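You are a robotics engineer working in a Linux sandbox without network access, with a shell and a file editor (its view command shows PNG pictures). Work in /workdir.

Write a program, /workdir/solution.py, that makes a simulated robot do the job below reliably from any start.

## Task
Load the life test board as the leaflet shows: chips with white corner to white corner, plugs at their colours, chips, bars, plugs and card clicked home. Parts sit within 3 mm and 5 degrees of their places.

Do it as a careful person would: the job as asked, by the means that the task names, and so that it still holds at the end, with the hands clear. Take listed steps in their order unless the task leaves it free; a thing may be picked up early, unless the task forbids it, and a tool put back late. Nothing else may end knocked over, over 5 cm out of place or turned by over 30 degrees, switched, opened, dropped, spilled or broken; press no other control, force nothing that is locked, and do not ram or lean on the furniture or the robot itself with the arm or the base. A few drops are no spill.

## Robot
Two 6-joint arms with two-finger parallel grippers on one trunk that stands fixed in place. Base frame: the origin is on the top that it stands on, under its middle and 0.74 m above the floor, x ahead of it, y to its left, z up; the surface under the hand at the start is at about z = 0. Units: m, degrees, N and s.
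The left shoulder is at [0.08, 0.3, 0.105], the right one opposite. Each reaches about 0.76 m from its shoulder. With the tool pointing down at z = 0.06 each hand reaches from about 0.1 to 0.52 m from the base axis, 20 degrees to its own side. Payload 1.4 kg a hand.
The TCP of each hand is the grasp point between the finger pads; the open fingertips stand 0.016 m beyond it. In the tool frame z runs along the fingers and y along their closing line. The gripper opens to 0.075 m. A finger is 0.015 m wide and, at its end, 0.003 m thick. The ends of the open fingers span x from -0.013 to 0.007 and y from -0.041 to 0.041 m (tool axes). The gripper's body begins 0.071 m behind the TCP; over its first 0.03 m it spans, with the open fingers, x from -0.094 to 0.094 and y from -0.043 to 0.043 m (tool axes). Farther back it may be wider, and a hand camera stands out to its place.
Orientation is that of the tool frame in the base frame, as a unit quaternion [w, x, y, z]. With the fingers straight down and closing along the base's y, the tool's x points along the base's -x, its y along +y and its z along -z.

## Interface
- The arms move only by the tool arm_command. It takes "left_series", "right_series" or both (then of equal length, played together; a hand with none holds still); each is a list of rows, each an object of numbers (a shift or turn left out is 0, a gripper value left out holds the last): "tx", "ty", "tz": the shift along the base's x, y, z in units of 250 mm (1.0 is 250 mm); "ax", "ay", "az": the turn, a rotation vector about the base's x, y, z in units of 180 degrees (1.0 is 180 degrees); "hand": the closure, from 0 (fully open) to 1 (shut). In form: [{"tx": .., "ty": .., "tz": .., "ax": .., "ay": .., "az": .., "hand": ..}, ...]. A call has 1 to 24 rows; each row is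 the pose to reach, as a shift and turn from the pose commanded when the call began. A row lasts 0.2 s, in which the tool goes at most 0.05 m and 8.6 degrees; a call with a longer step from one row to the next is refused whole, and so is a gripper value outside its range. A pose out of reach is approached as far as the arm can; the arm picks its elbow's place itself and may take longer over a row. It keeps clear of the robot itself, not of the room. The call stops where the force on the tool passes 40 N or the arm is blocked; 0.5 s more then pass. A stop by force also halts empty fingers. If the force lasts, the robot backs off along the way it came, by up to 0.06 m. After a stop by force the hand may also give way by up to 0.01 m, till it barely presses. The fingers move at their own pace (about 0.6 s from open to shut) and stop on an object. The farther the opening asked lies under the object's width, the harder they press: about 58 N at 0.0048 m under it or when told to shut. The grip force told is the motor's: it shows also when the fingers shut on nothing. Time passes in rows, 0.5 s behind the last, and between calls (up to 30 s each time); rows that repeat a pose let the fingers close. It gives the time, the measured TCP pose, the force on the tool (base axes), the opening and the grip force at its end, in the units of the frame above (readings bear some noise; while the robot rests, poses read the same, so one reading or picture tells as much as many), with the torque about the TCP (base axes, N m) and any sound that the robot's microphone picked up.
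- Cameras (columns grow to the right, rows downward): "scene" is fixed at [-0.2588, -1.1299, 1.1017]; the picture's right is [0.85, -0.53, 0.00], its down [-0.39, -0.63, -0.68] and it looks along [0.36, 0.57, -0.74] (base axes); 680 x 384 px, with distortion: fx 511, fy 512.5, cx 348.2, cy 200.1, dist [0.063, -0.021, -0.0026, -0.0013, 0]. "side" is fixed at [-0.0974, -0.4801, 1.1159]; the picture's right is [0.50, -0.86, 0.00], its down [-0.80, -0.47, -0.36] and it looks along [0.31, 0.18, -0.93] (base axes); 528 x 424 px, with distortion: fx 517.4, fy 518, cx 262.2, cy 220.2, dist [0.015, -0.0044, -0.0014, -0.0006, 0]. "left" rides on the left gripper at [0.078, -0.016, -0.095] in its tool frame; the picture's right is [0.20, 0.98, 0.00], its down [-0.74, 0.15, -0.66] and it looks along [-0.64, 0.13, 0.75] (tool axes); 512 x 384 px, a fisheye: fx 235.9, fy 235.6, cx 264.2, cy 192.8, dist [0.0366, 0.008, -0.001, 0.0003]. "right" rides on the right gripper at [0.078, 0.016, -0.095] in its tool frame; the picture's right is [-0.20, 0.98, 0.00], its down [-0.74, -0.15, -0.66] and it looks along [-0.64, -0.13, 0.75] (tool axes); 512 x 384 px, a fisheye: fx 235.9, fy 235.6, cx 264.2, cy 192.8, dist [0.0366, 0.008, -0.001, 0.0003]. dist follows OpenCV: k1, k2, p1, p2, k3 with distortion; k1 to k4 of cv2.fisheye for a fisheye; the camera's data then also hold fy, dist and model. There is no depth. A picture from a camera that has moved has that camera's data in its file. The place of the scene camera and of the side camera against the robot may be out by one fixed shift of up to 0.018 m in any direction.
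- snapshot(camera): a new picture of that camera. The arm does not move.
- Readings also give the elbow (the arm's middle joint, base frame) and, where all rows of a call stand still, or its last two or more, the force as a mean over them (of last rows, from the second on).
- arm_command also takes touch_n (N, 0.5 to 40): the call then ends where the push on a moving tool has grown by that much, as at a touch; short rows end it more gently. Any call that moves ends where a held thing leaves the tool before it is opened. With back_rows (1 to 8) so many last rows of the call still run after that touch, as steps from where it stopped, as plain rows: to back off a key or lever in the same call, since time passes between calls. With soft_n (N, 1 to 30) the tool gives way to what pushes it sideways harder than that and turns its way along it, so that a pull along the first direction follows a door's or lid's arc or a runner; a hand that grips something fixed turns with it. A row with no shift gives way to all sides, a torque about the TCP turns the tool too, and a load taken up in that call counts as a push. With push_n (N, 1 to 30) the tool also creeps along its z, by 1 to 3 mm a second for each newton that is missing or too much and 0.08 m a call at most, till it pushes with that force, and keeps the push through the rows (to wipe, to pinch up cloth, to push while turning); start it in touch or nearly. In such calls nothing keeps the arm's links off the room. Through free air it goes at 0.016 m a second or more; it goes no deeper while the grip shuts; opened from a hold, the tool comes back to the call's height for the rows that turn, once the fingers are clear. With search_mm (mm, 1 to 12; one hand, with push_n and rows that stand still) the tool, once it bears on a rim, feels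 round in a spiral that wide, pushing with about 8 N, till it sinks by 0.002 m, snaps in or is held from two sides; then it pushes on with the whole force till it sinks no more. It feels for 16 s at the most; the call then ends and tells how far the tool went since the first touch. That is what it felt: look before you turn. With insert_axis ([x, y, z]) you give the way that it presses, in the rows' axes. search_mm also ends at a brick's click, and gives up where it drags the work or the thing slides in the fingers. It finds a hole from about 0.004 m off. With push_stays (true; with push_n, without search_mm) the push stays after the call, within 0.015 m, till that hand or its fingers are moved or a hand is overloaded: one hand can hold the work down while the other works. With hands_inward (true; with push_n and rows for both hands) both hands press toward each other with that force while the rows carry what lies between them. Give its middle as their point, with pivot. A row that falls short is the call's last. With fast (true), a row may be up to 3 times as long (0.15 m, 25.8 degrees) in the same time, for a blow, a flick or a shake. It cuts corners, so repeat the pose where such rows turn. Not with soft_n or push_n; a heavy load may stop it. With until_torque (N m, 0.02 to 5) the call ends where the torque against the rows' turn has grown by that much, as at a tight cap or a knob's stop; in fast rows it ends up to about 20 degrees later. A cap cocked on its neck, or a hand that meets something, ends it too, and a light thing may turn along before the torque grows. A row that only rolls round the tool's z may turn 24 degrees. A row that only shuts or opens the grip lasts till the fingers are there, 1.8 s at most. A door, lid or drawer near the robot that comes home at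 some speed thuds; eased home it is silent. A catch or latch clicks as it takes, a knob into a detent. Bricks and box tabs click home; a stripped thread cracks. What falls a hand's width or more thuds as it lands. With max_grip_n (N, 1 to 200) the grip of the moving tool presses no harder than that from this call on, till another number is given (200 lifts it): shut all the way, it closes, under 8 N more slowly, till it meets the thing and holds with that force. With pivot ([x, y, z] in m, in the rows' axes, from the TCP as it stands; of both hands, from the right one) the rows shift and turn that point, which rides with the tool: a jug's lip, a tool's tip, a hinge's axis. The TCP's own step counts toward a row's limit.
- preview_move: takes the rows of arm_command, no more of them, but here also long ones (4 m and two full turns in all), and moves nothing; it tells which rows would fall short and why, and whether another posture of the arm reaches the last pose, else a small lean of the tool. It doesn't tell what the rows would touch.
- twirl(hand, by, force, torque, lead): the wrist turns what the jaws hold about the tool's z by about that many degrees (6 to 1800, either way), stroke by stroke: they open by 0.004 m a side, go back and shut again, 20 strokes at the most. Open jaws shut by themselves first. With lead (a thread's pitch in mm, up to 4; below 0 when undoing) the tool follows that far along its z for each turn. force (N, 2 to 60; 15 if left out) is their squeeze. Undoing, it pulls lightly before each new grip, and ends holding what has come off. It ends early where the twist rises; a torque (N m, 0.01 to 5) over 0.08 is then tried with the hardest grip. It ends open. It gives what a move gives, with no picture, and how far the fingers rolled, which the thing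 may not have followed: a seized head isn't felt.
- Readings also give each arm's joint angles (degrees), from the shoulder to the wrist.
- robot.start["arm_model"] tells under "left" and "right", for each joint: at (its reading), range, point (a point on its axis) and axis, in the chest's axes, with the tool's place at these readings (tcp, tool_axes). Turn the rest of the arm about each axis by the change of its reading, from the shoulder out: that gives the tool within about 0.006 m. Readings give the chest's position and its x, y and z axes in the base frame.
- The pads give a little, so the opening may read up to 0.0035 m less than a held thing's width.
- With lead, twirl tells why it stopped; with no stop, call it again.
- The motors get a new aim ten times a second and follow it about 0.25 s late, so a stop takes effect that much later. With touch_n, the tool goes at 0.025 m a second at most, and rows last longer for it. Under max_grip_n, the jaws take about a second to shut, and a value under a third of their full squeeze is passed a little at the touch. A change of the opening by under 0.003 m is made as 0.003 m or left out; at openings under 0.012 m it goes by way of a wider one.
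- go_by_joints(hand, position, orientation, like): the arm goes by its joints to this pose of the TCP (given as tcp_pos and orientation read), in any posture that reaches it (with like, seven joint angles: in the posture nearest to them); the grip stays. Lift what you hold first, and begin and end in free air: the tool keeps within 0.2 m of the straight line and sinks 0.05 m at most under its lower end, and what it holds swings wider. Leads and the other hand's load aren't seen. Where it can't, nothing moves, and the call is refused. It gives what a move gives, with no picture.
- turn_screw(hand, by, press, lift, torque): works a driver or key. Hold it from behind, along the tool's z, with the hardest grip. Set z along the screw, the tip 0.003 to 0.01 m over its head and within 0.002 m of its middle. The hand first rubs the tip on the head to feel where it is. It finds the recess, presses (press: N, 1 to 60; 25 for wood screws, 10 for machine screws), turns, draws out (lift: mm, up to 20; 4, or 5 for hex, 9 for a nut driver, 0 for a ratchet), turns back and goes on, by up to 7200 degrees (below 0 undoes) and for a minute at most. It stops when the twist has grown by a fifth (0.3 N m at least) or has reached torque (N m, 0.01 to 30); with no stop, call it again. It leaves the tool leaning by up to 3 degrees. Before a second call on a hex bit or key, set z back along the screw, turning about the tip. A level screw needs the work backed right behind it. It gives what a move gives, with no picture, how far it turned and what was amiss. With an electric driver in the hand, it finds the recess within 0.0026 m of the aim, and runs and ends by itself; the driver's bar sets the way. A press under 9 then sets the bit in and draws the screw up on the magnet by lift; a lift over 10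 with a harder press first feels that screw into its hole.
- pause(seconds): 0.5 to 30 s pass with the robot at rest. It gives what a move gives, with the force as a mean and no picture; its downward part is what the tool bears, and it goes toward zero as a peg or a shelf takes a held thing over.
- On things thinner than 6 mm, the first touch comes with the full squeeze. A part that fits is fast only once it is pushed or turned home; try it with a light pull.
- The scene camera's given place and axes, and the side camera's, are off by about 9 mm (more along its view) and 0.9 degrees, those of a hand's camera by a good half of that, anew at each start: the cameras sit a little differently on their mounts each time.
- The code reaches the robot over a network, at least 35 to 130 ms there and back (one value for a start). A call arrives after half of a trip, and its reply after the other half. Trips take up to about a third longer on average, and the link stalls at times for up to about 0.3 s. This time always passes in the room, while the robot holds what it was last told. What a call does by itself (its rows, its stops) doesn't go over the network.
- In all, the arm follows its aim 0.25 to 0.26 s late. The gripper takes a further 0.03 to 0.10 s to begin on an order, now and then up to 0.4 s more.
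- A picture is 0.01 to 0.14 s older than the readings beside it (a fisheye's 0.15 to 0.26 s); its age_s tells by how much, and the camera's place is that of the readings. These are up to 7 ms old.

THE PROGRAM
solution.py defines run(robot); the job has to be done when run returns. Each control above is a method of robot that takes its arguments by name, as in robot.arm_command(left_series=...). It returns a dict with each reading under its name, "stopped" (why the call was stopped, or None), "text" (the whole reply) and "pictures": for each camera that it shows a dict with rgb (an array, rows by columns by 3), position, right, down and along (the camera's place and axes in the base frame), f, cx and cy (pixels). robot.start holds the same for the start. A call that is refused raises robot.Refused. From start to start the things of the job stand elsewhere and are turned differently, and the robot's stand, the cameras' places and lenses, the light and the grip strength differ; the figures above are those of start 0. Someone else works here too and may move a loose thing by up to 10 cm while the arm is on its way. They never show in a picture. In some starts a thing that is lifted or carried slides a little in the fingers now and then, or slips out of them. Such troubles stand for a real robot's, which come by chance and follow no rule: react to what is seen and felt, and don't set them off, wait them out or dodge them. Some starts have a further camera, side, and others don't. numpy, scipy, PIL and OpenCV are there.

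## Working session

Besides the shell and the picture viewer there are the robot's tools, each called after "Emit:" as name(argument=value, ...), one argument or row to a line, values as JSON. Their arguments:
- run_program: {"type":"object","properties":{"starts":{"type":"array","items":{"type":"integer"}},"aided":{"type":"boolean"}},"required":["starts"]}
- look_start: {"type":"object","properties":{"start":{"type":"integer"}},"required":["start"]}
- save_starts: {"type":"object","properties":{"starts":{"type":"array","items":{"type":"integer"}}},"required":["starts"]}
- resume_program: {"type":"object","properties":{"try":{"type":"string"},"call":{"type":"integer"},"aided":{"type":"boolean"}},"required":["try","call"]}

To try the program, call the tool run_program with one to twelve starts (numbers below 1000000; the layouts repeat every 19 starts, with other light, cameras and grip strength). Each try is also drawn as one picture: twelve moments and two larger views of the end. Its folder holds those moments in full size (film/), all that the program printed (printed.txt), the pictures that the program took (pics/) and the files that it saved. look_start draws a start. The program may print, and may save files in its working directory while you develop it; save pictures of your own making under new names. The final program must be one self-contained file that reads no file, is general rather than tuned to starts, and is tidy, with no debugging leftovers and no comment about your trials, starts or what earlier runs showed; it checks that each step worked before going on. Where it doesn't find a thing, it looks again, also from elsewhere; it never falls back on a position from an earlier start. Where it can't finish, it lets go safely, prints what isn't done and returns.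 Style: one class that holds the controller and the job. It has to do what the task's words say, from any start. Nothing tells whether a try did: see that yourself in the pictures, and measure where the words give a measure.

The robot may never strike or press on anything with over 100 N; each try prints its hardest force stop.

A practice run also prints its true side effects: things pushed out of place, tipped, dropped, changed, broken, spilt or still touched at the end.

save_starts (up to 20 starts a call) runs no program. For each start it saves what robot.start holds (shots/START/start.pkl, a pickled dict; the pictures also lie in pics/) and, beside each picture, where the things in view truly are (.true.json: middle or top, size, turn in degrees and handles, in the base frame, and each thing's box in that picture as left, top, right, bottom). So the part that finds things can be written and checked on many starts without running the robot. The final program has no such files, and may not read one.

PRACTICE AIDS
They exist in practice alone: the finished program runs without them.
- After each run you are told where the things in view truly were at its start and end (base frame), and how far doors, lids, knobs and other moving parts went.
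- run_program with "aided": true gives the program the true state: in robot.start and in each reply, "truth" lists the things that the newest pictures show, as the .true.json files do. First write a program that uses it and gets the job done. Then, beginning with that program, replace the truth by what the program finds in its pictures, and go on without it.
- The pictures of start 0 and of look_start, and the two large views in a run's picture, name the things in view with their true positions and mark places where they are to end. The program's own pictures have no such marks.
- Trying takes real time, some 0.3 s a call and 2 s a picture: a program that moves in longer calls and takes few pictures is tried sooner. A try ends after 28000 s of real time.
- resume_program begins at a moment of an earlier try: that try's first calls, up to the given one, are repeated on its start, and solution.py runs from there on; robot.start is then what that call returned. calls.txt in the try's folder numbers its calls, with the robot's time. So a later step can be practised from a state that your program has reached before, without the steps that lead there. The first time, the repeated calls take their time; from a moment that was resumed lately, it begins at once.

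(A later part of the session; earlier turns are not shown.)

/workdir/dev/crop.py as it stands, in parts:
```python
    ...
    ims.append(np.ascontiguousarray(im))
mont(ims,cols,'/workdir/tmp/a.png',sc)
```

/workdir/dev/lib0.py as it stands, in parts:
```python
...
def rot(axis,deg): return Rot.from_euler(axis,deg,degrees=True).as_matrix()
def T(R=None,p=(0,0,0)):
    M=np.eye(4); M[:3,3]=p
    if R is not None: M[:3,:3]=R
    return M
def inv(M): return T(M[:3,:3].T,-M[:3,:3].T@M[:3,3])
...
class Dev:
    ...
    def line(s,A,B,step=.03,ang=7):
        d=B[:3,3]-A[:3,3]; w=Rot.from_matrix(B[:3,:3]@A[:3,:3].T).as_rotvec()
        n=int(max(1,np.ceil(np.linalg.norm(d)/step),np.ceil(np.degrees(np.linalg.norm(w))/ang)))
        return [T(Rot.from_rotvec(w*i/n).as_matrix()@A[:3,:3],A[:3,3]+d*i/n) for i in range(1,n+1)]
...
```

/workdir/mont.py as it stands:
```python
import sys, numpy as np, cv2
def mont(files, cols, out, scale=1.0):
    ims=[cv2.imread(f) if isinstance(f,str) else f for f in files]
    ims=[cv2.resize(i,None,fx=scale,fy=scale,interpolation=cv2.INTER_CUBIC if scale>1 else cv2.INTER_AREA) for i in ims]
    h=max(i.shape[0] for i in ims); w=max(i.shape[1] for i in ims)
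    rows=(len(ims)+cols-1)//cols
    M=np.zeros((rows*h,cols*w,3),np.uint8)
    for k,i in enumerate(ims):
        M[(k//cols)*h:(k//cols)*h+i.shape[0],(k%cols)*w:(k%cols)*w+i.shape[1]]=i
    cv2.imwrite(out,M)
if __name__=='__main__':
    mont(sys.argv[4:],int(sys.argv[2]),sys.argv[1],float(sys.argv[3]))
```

View /workdir/tmp/b.png

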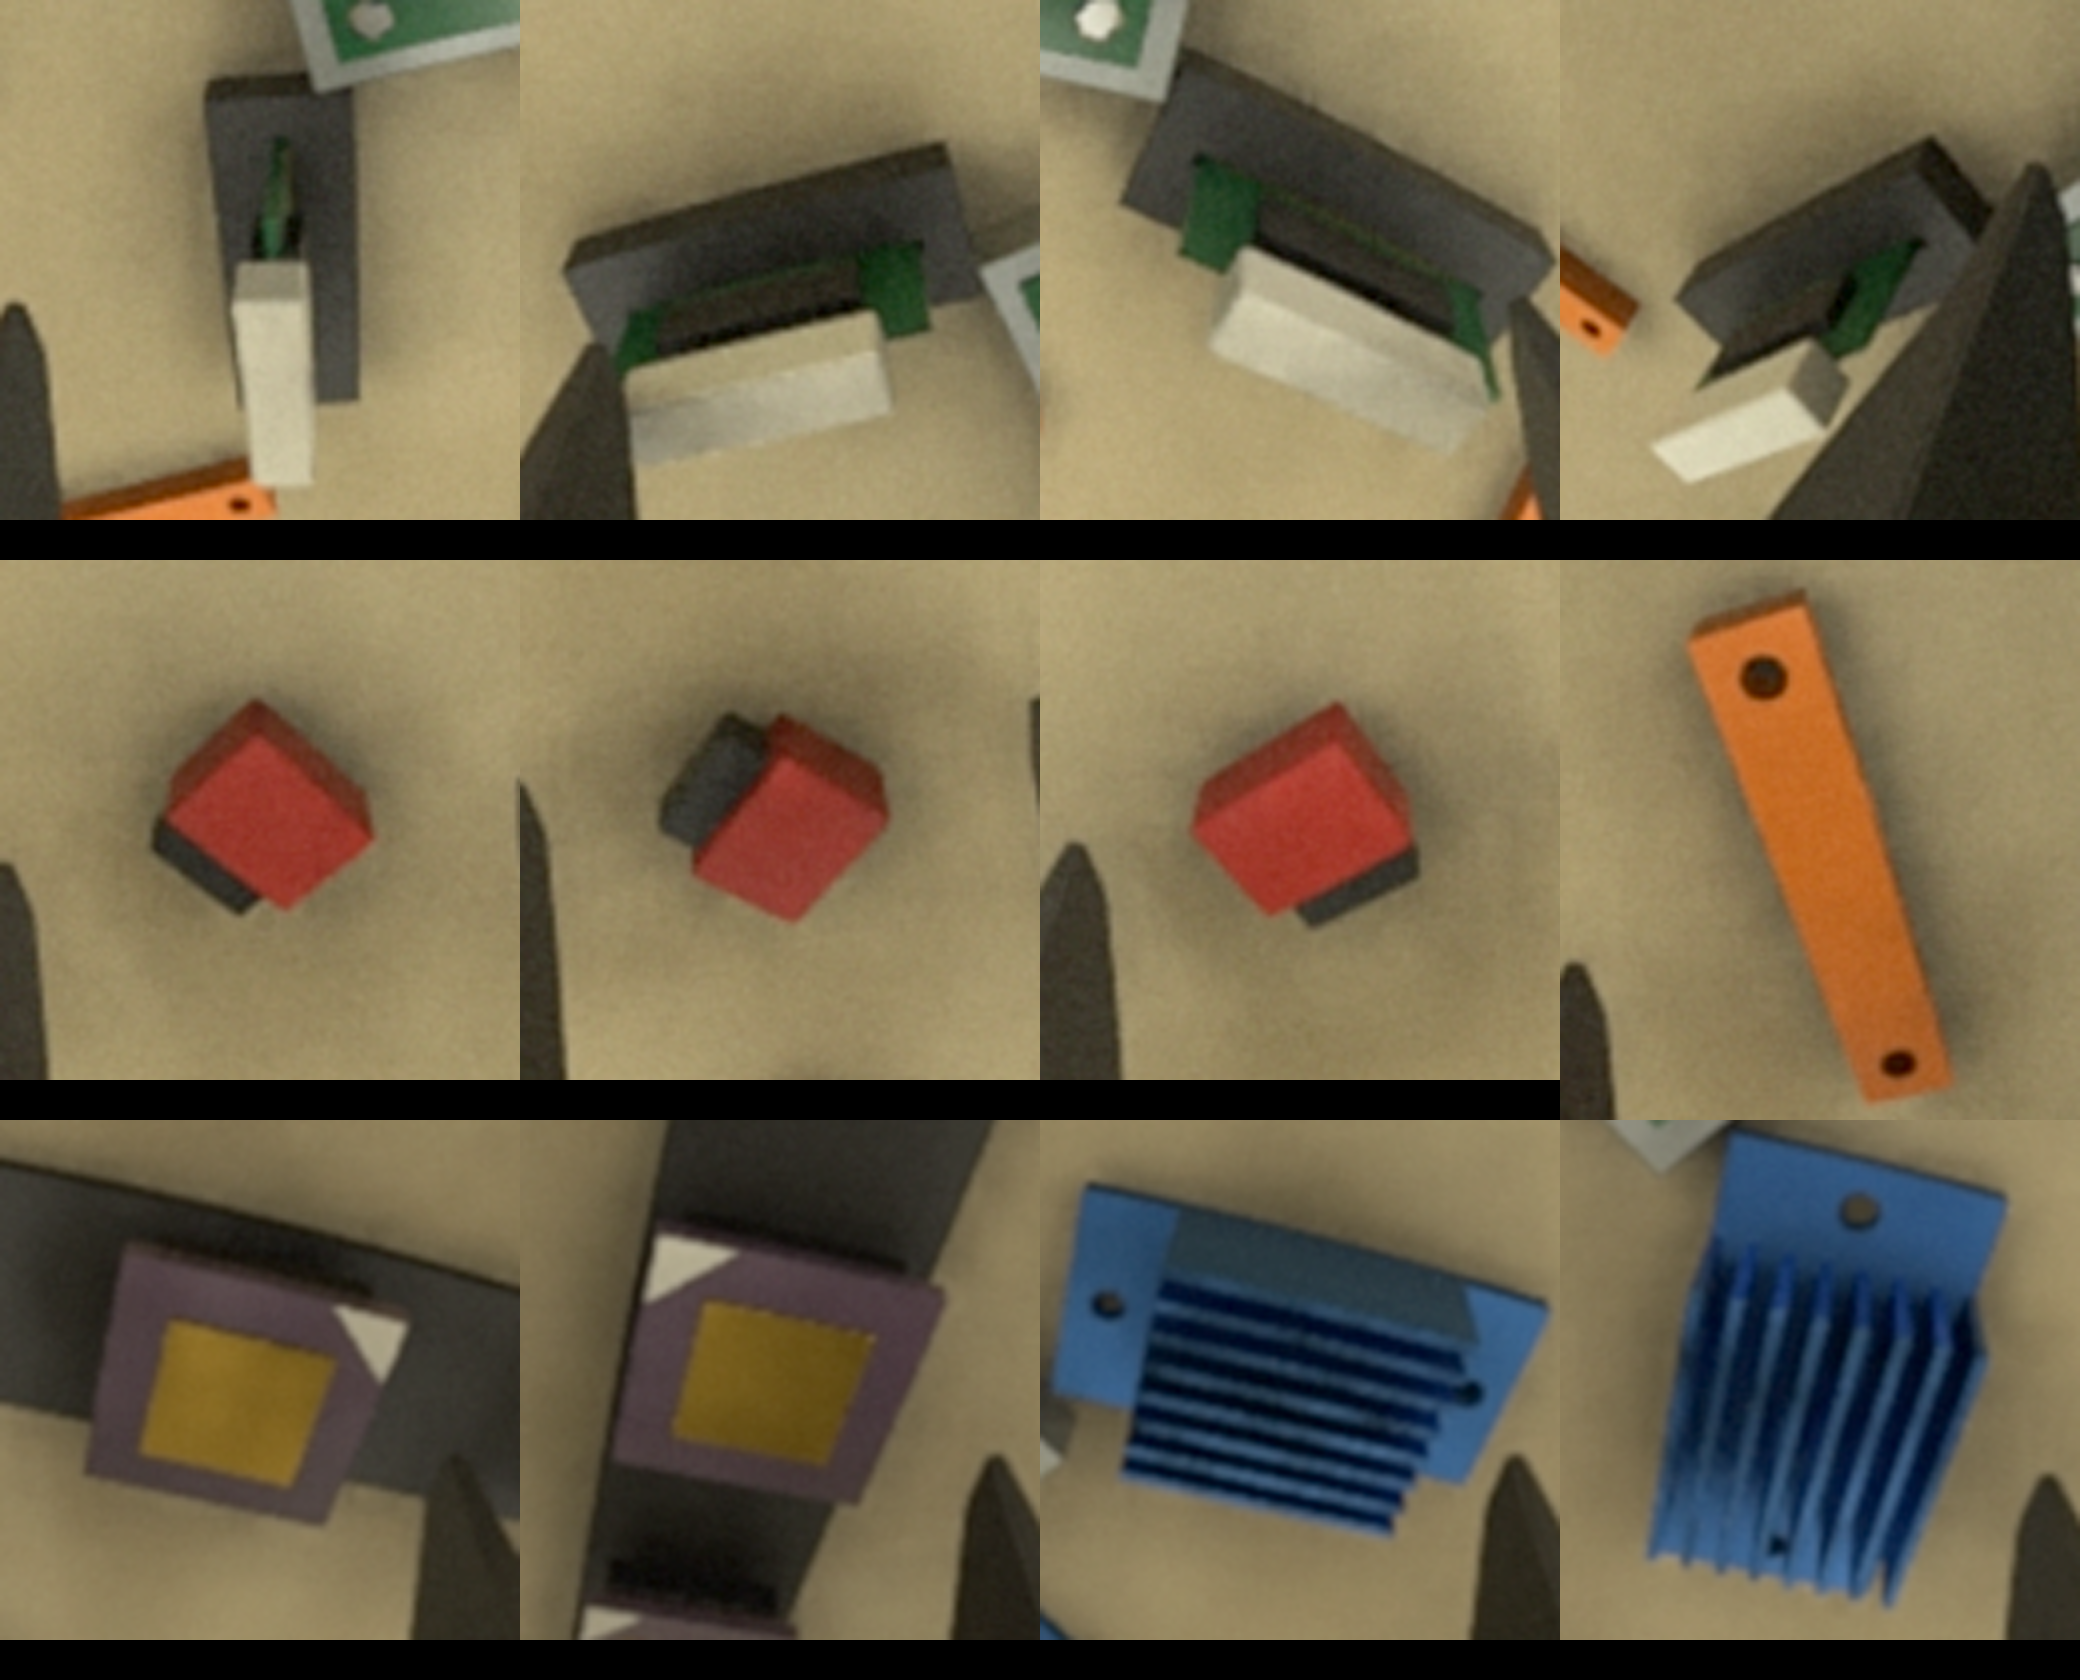

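```bash
cd /workdir; cat > dev/cam0.py <<'E'
def camT(p):
    R=np.c_[p['right'],p['down'],p['along']]; U,_,V=np.linalg.svd(R); return T(U@V,p['position'])
def proj(p,X):
    k=p['dist']
    if p['model']=='fisheye':
        r=np.hypot(X[...,0],X[...,1])+1e-12; t=np.arctan2(r,X[...,2]); t2=t*t
        s=t*(1+t2*(k[0]+t2*(k[1]+t2*(k[2]+t2*k[3]))))/r
        x,y=X[...,0]*s,X[...,1]*s
    else:
        x,y=X[...,0]/X[...,2],X[...,1]/X[...,2]; r2=x*x+y*y; s=1+r2*(k[0]+r2*(k[1]+r2*k[4]))
        x,y=x*s+2*k[2]*x*y+k[3]*(r2+2*x*x),y*s+k[2]*(r2+2*y*y)+2*k[3]*x*y
    return np.stack([p['cx']+p['f']*x,p['cy']+p['fy']*y],-1)
def unproj(p,uv):
    uv=np.asarray(uv,float);k=p['dist'];x=(uv[...,0]-p['cx'])/p['f'];y=(uv[...,1]-p['cy'])/p['fy']
    if p['model']=='fisheye':
        r=np.hypot(x,y)+1e-12;t=r.copy()
        for _ in range(8):
            t2=t*t;t=r/(1+t2*(k[0]+t2*(k[1]+t2*(k[2]+t2*k[3]))))
        return np.stack([x/r*np.sin(t),y/r*np.sin(t),np.cos(t)],-1)
    X=np.stack([x,y,np.ones_like(x)],-1)
    for _ in range(8): X[...,:2]+=(uv-proj(p,X))/p['f']
    return X/np.linalg.norm(X,axis=-1,keepdims=True)
def ap(M,X): return np.asarray(X)@M[:3,:3].T+M[:3,3]
def ortho(p,M,xr,yr,z,res):
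    # M: object->camera; image right=+x, up=+y
    x,y=np.meshgrid(np.arange(xr[0],xr[1],res),np.arange(yr[1],yr[0],-res))
    uv=proj(p,ap(M,np.stack([x,y,np.full_like(x,z)],-1))).astype(np.float32)
    return cv2.remap(p['rgb'],uv[...,0],uv[...,1],cv2.INTER_CUBIC)
E
cat > tmp/t.py <<'E'
exec(open('dev/lib0.py').read());exec(open('dev/cam0.py').read())
from mont import mont
L=pickle.load(open('runs/004_start12/log.pkl','rb'))
ims=[]
B=T(rot('z',-90),(.25,-.04,0))
for i in (28,8,38,40):
    p=L[i]['pic']; im=ortho(p,inv(camT(p))@B,(-.18,.18),(-.11,.11),.012,.0004)[:,:,::-1].copy()
    for x in range(-180,180,20): cv2.line(im,(int((x+180)/.4),0),(int((x+180)/.4),10),(255,255,255)); cv2.putText(im,str(x),(int((x+180)/.4)-10,22),0,.4,(255,255,255))
    for y in range(-100,110,20): cv2.putText(im,'- '+str(y),(0,int((110-y)/.4)+4),0,.4,(255,255,255))
    ims.append(im)
mont(ims,2,'tmp/a.png')
E
PYTHONPATH=. python3 tmp/t.py
```

```text
Traceback (most recent call last):
  File "/workdir/tmp/t.py", line 1, in <module>
    exec(open('dev/lib0.py').read());exec(open('dev/cam0.py').read())
    ~~~~^^^^^^^^^^^^^^^^^^^^^^^^^^^^
  File "<string>", line 1, in <module>
ModuleNotFoundError: No module named 'cv2'
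```

View /workdir/tmp/a.png

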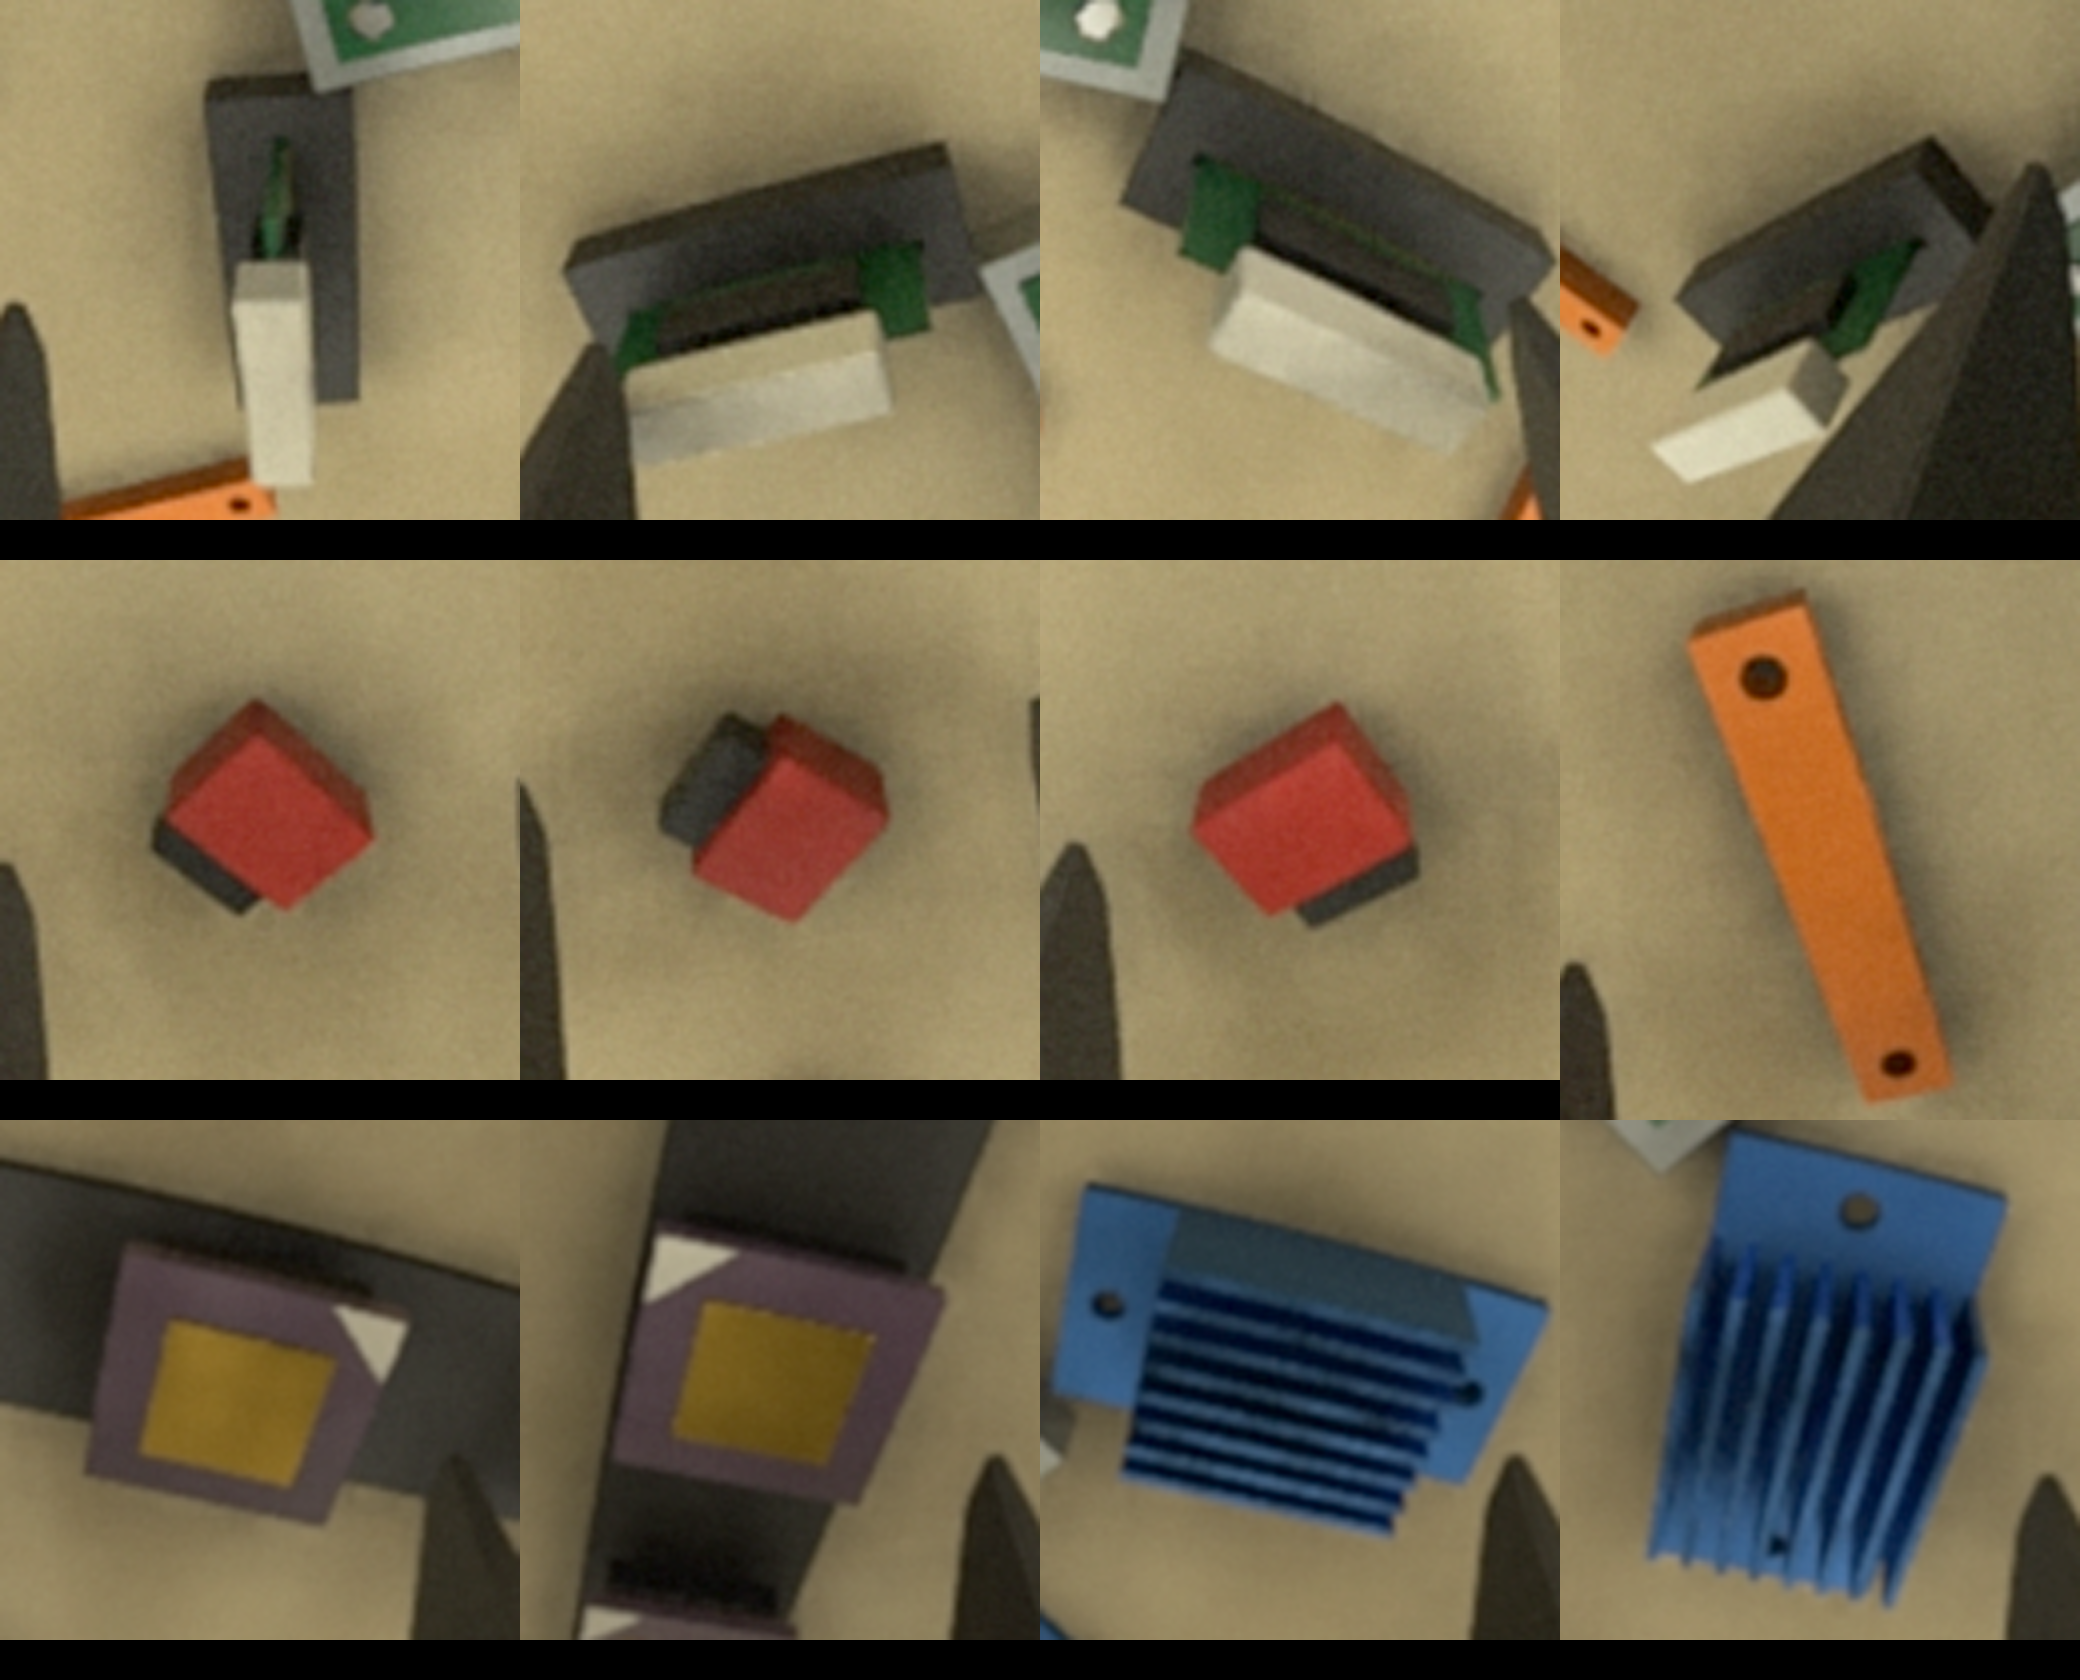

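```bash
cd /workdir; cat > pre.py <<'E'
import sys; sys.path.insert(0,'/workdir')
exec(open('/workdir/dev/lib0.py').read());exec(open('/workdir/dev/cam0.py').read())
from mont import mont
E
sed -i '1,2d' tmp/t.py; sed -i '1i exec(open("pre.py").read())' tmp/t.py; python3 tmp/t.py && echo ok
```

```text
ok
```

View /workdir/tmp/a.png

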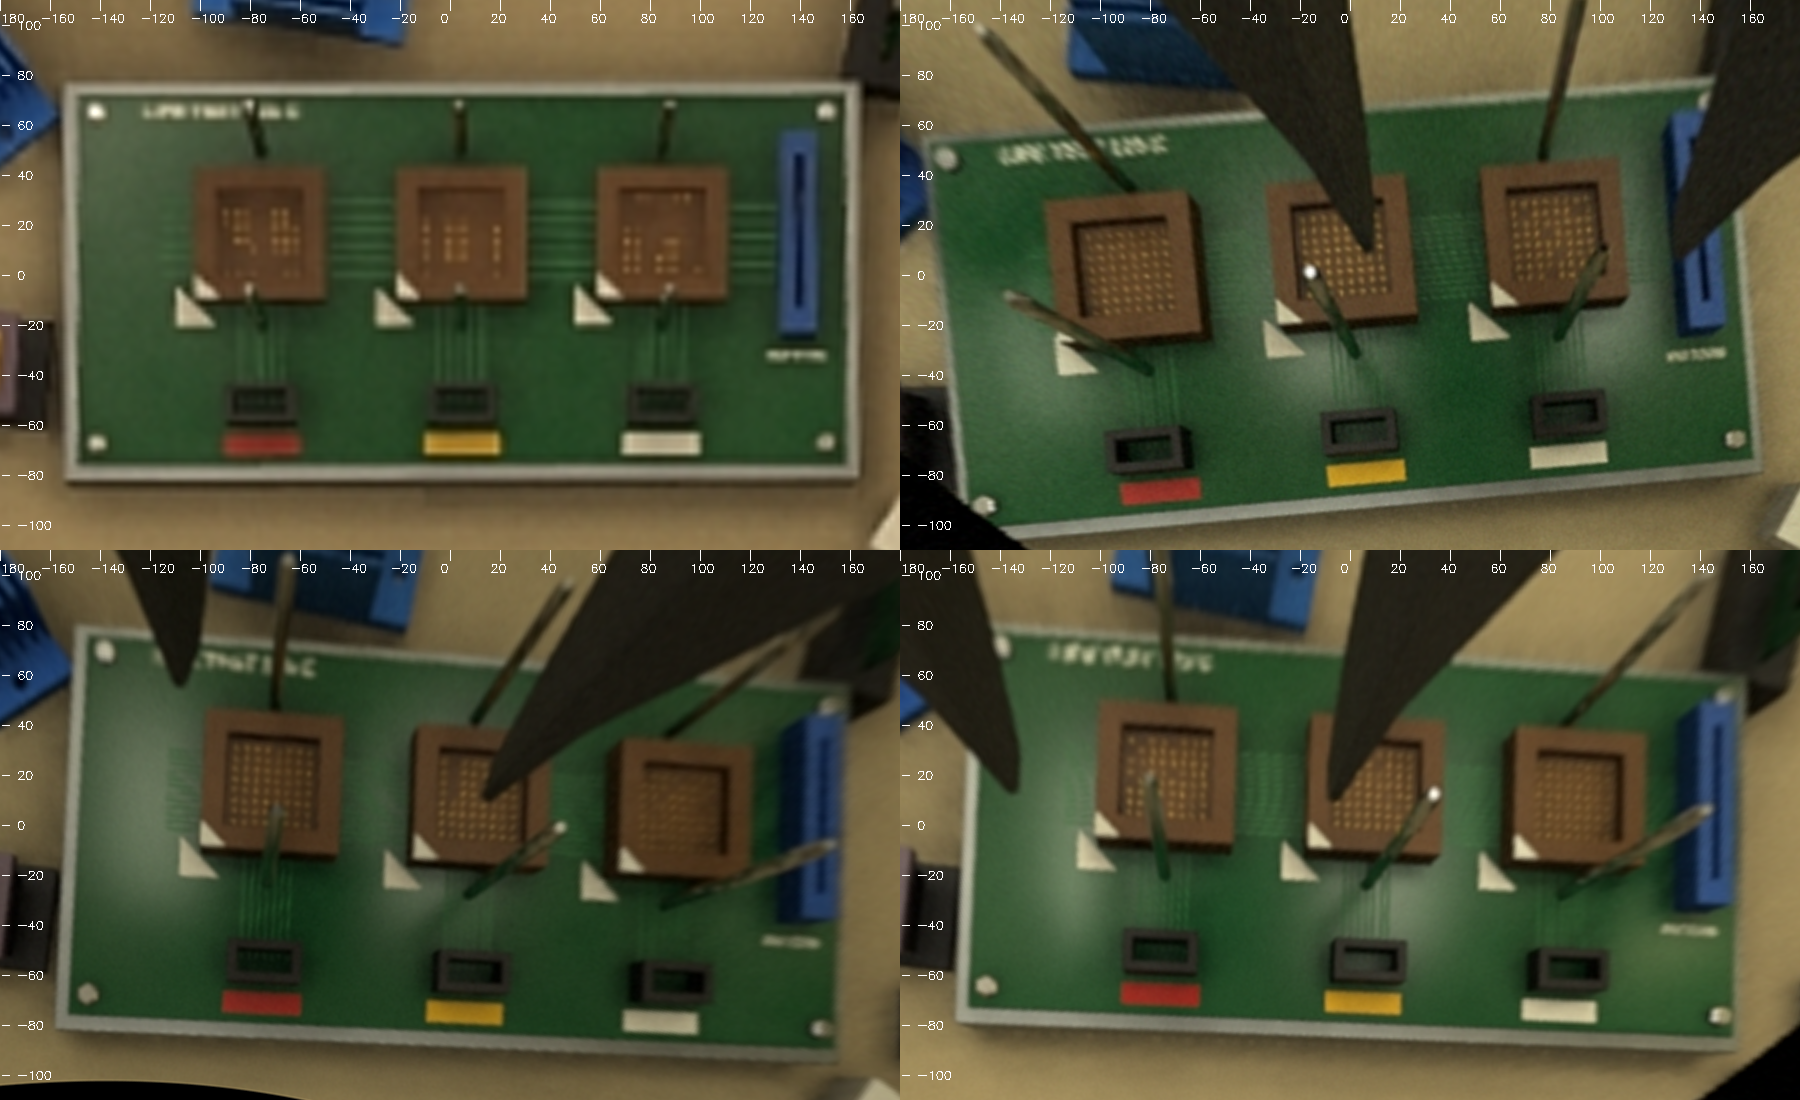

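```bash
cd /workdir; cat > tmp/t.py <<'E'
exec(open("pre.py").read())
import json
rows={}
for s in range(19):
    d=pickle.load(open(f'shots/{s}/start.pkl','rb'))
    out=f'{s:2d} '
    for c in ('scene','side','right','left'):
        p=d['pictures'][c]
        x,y=np.meshgrid(np.arange(.1,.45,.01),np.arange(-.5,.3,.01))
        X=ap(inv(camT(p)),np.stack([x,y,0*x],-1).reshape(-1,3));uv=proj(p,X).round().astype(int)
        h,w=p['rgb'].shape[:2];k=(uv[:,0]>=0)&(uv[:,0]<w)&(uv[:,1]>=0)&(uv[:,1]<h)
        px=p['rgb'][uv[k,1],uv[k,0]].astype(float)
        t=(px[:,0]>px[:,1])&(px[:,1]>px[:,2]*1.12)&(px[:,1]>70)
        tab=np.median(px[t],0) if t.sum()>10 else np.zeros(3)
        out+=f'{c[:2]} {tab.astype(int)} '
        if c in('scene','side'):
            for th in json.load(open(f'shots/{s}/pics/000_{c}.true.json'))['things']:
                if 'box' in th and ('plug' in th['name'] or 'bar' in th['name'] or 'chip'==th['name'][-4:] or 'sink' in th['name']):
                    b=th['box'];v=p['rgb'][(b[1]+b[3])//2-1:(b[1]+b[3])//2+1,(b[0]+b[2])//2-1:(b[0]+b[2])//2+1].reshape(-1,3)
                    if len(v): rows.setdefault(th['name'],[]).append(np.log(v.mean(0)+8)-np.log(tab+8))
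    print(out)
for n,v in rows.items():
    v=np.array(v);f=np.c_[v.mean(1),v[:,0]-v[:,1],v[:,1]-v[:,2]]
    print(n,len(v),np.percentile(f,[15,50,85],axis=0).T.round(2).tolist())
L=pickle.load(open('runs/004_start12/log.pkl','rb'))
print([int(np.median(l['pic']['rgb'][290:310,200:260])) for l in L])
E
python3 tmp/t.py
```

```text
 0 sc [136 118  76] si [201 170 109] ri [156 137  88] le [176 149  95] 
 1 sc [152 133  86] si [149 124  79] ri [147 127  82] le [175 147  93] 
 2 sc [125 110  72] si [145 126  80] ri [163 143  91] le [158 138  88] 
 3 sc [122 114  78] si [143 123  80] ri [160 141  92] le [167 141  89] 
 4 sc [139 125  83] si [139 125  84] ri [134 116  74] le [140 124  82] 
 5 sc [113 104  68] si [134 120  76] ri [191 172 100] le [152 138  89] 
 6 sc [117 101  66] si [117 103  67] ri [113  97  59] le [134 114  73] 
 7 sc [111  95  62] si [153 131  85] ri [135 117  76] le [139 116  75] 
 8 sc [160 141  90] si [182 166 110] ri [181 164 105] le [184 164 107] 
 9 sc [133 117  76] si [158 134  81] ri [149 133  87] le [135 114  71] 
10 sc [134 124  82] si [134 118  76] ri [148 130  83] le [149 130  84] 
11 sc [172 156 101] si [167 148  94] ri [187 175 117] le [169 151  99] 
12 sc [140 117  75] si [138 115  75] ri [147 128  83] le [132 116  77] 
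13 sc [134 118  78] si [136 119  74] ri [147 129  82] le [136 119  76] 
14 sc [157 137  92] si [129 112  75] ri [148 132  89] le [126 116  82] 
15 sc [132 116  72] si [137 114  68] ri [157 143  94] le [143 127  80] 
16 sc [128 114  79] si [130 115  75] ri [141 124  82] le [157 134  89] 
17 sc [126 110  72] si [123 107  69] ri [146 128  86] le [147 133  89] 
18 sc [173 142  90] si [162 137  89] ri [184 153  98] le [182 158 100] 
heat sink 109 [[-1.16, -0.91, -0.71], [-0.78, -0.66, -0.54], [-0.9, -0.81, -0.75]]
ceramic chip 108 [[-0.17, -0.03, 0.03], [0.1, 0.13, 0.15], [0.5, 0.78, 0.81]]
clamp bar 113 [[-0.27, -0.19, -0.15], [0.5, 0.54, 0.58], [0.37, 0.45, 0.54]]
red load plug 37 [[-0.54, -0.43, -0.39], [0.84, 0.91, 0.96], [-0.19, -0.17, -0.13]]
yellow load plug 35 [[-0.12, -0.06, 0.01], [0.09, 0.12, 0.14], [0.76, 0.95, 1.06]]
white load plug 36 [[0.44, 0.47, 0.5], [-0.09, -0.08, -0.07], [-0.22, -0.2, -0.17]]
plug carrier 10 [[-1.15, -0.8, 0.21], [-0.09, -0.07, -0.07], [-0.29, -0.25, -0.16]]
[28, 27, 40, 35, 26, 25, 32, 35, 28, 26, 33, 28, 30, 34, 31, 36, 38, 30, 31, 37, 40, 35, 30, 29, 30, 29, 29, 31, 118, 148, 114, 117, 34, 113, 112, 101, 134, 123, 35, 117, 52, 16, 19, 17, 17, 19, 19]
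```

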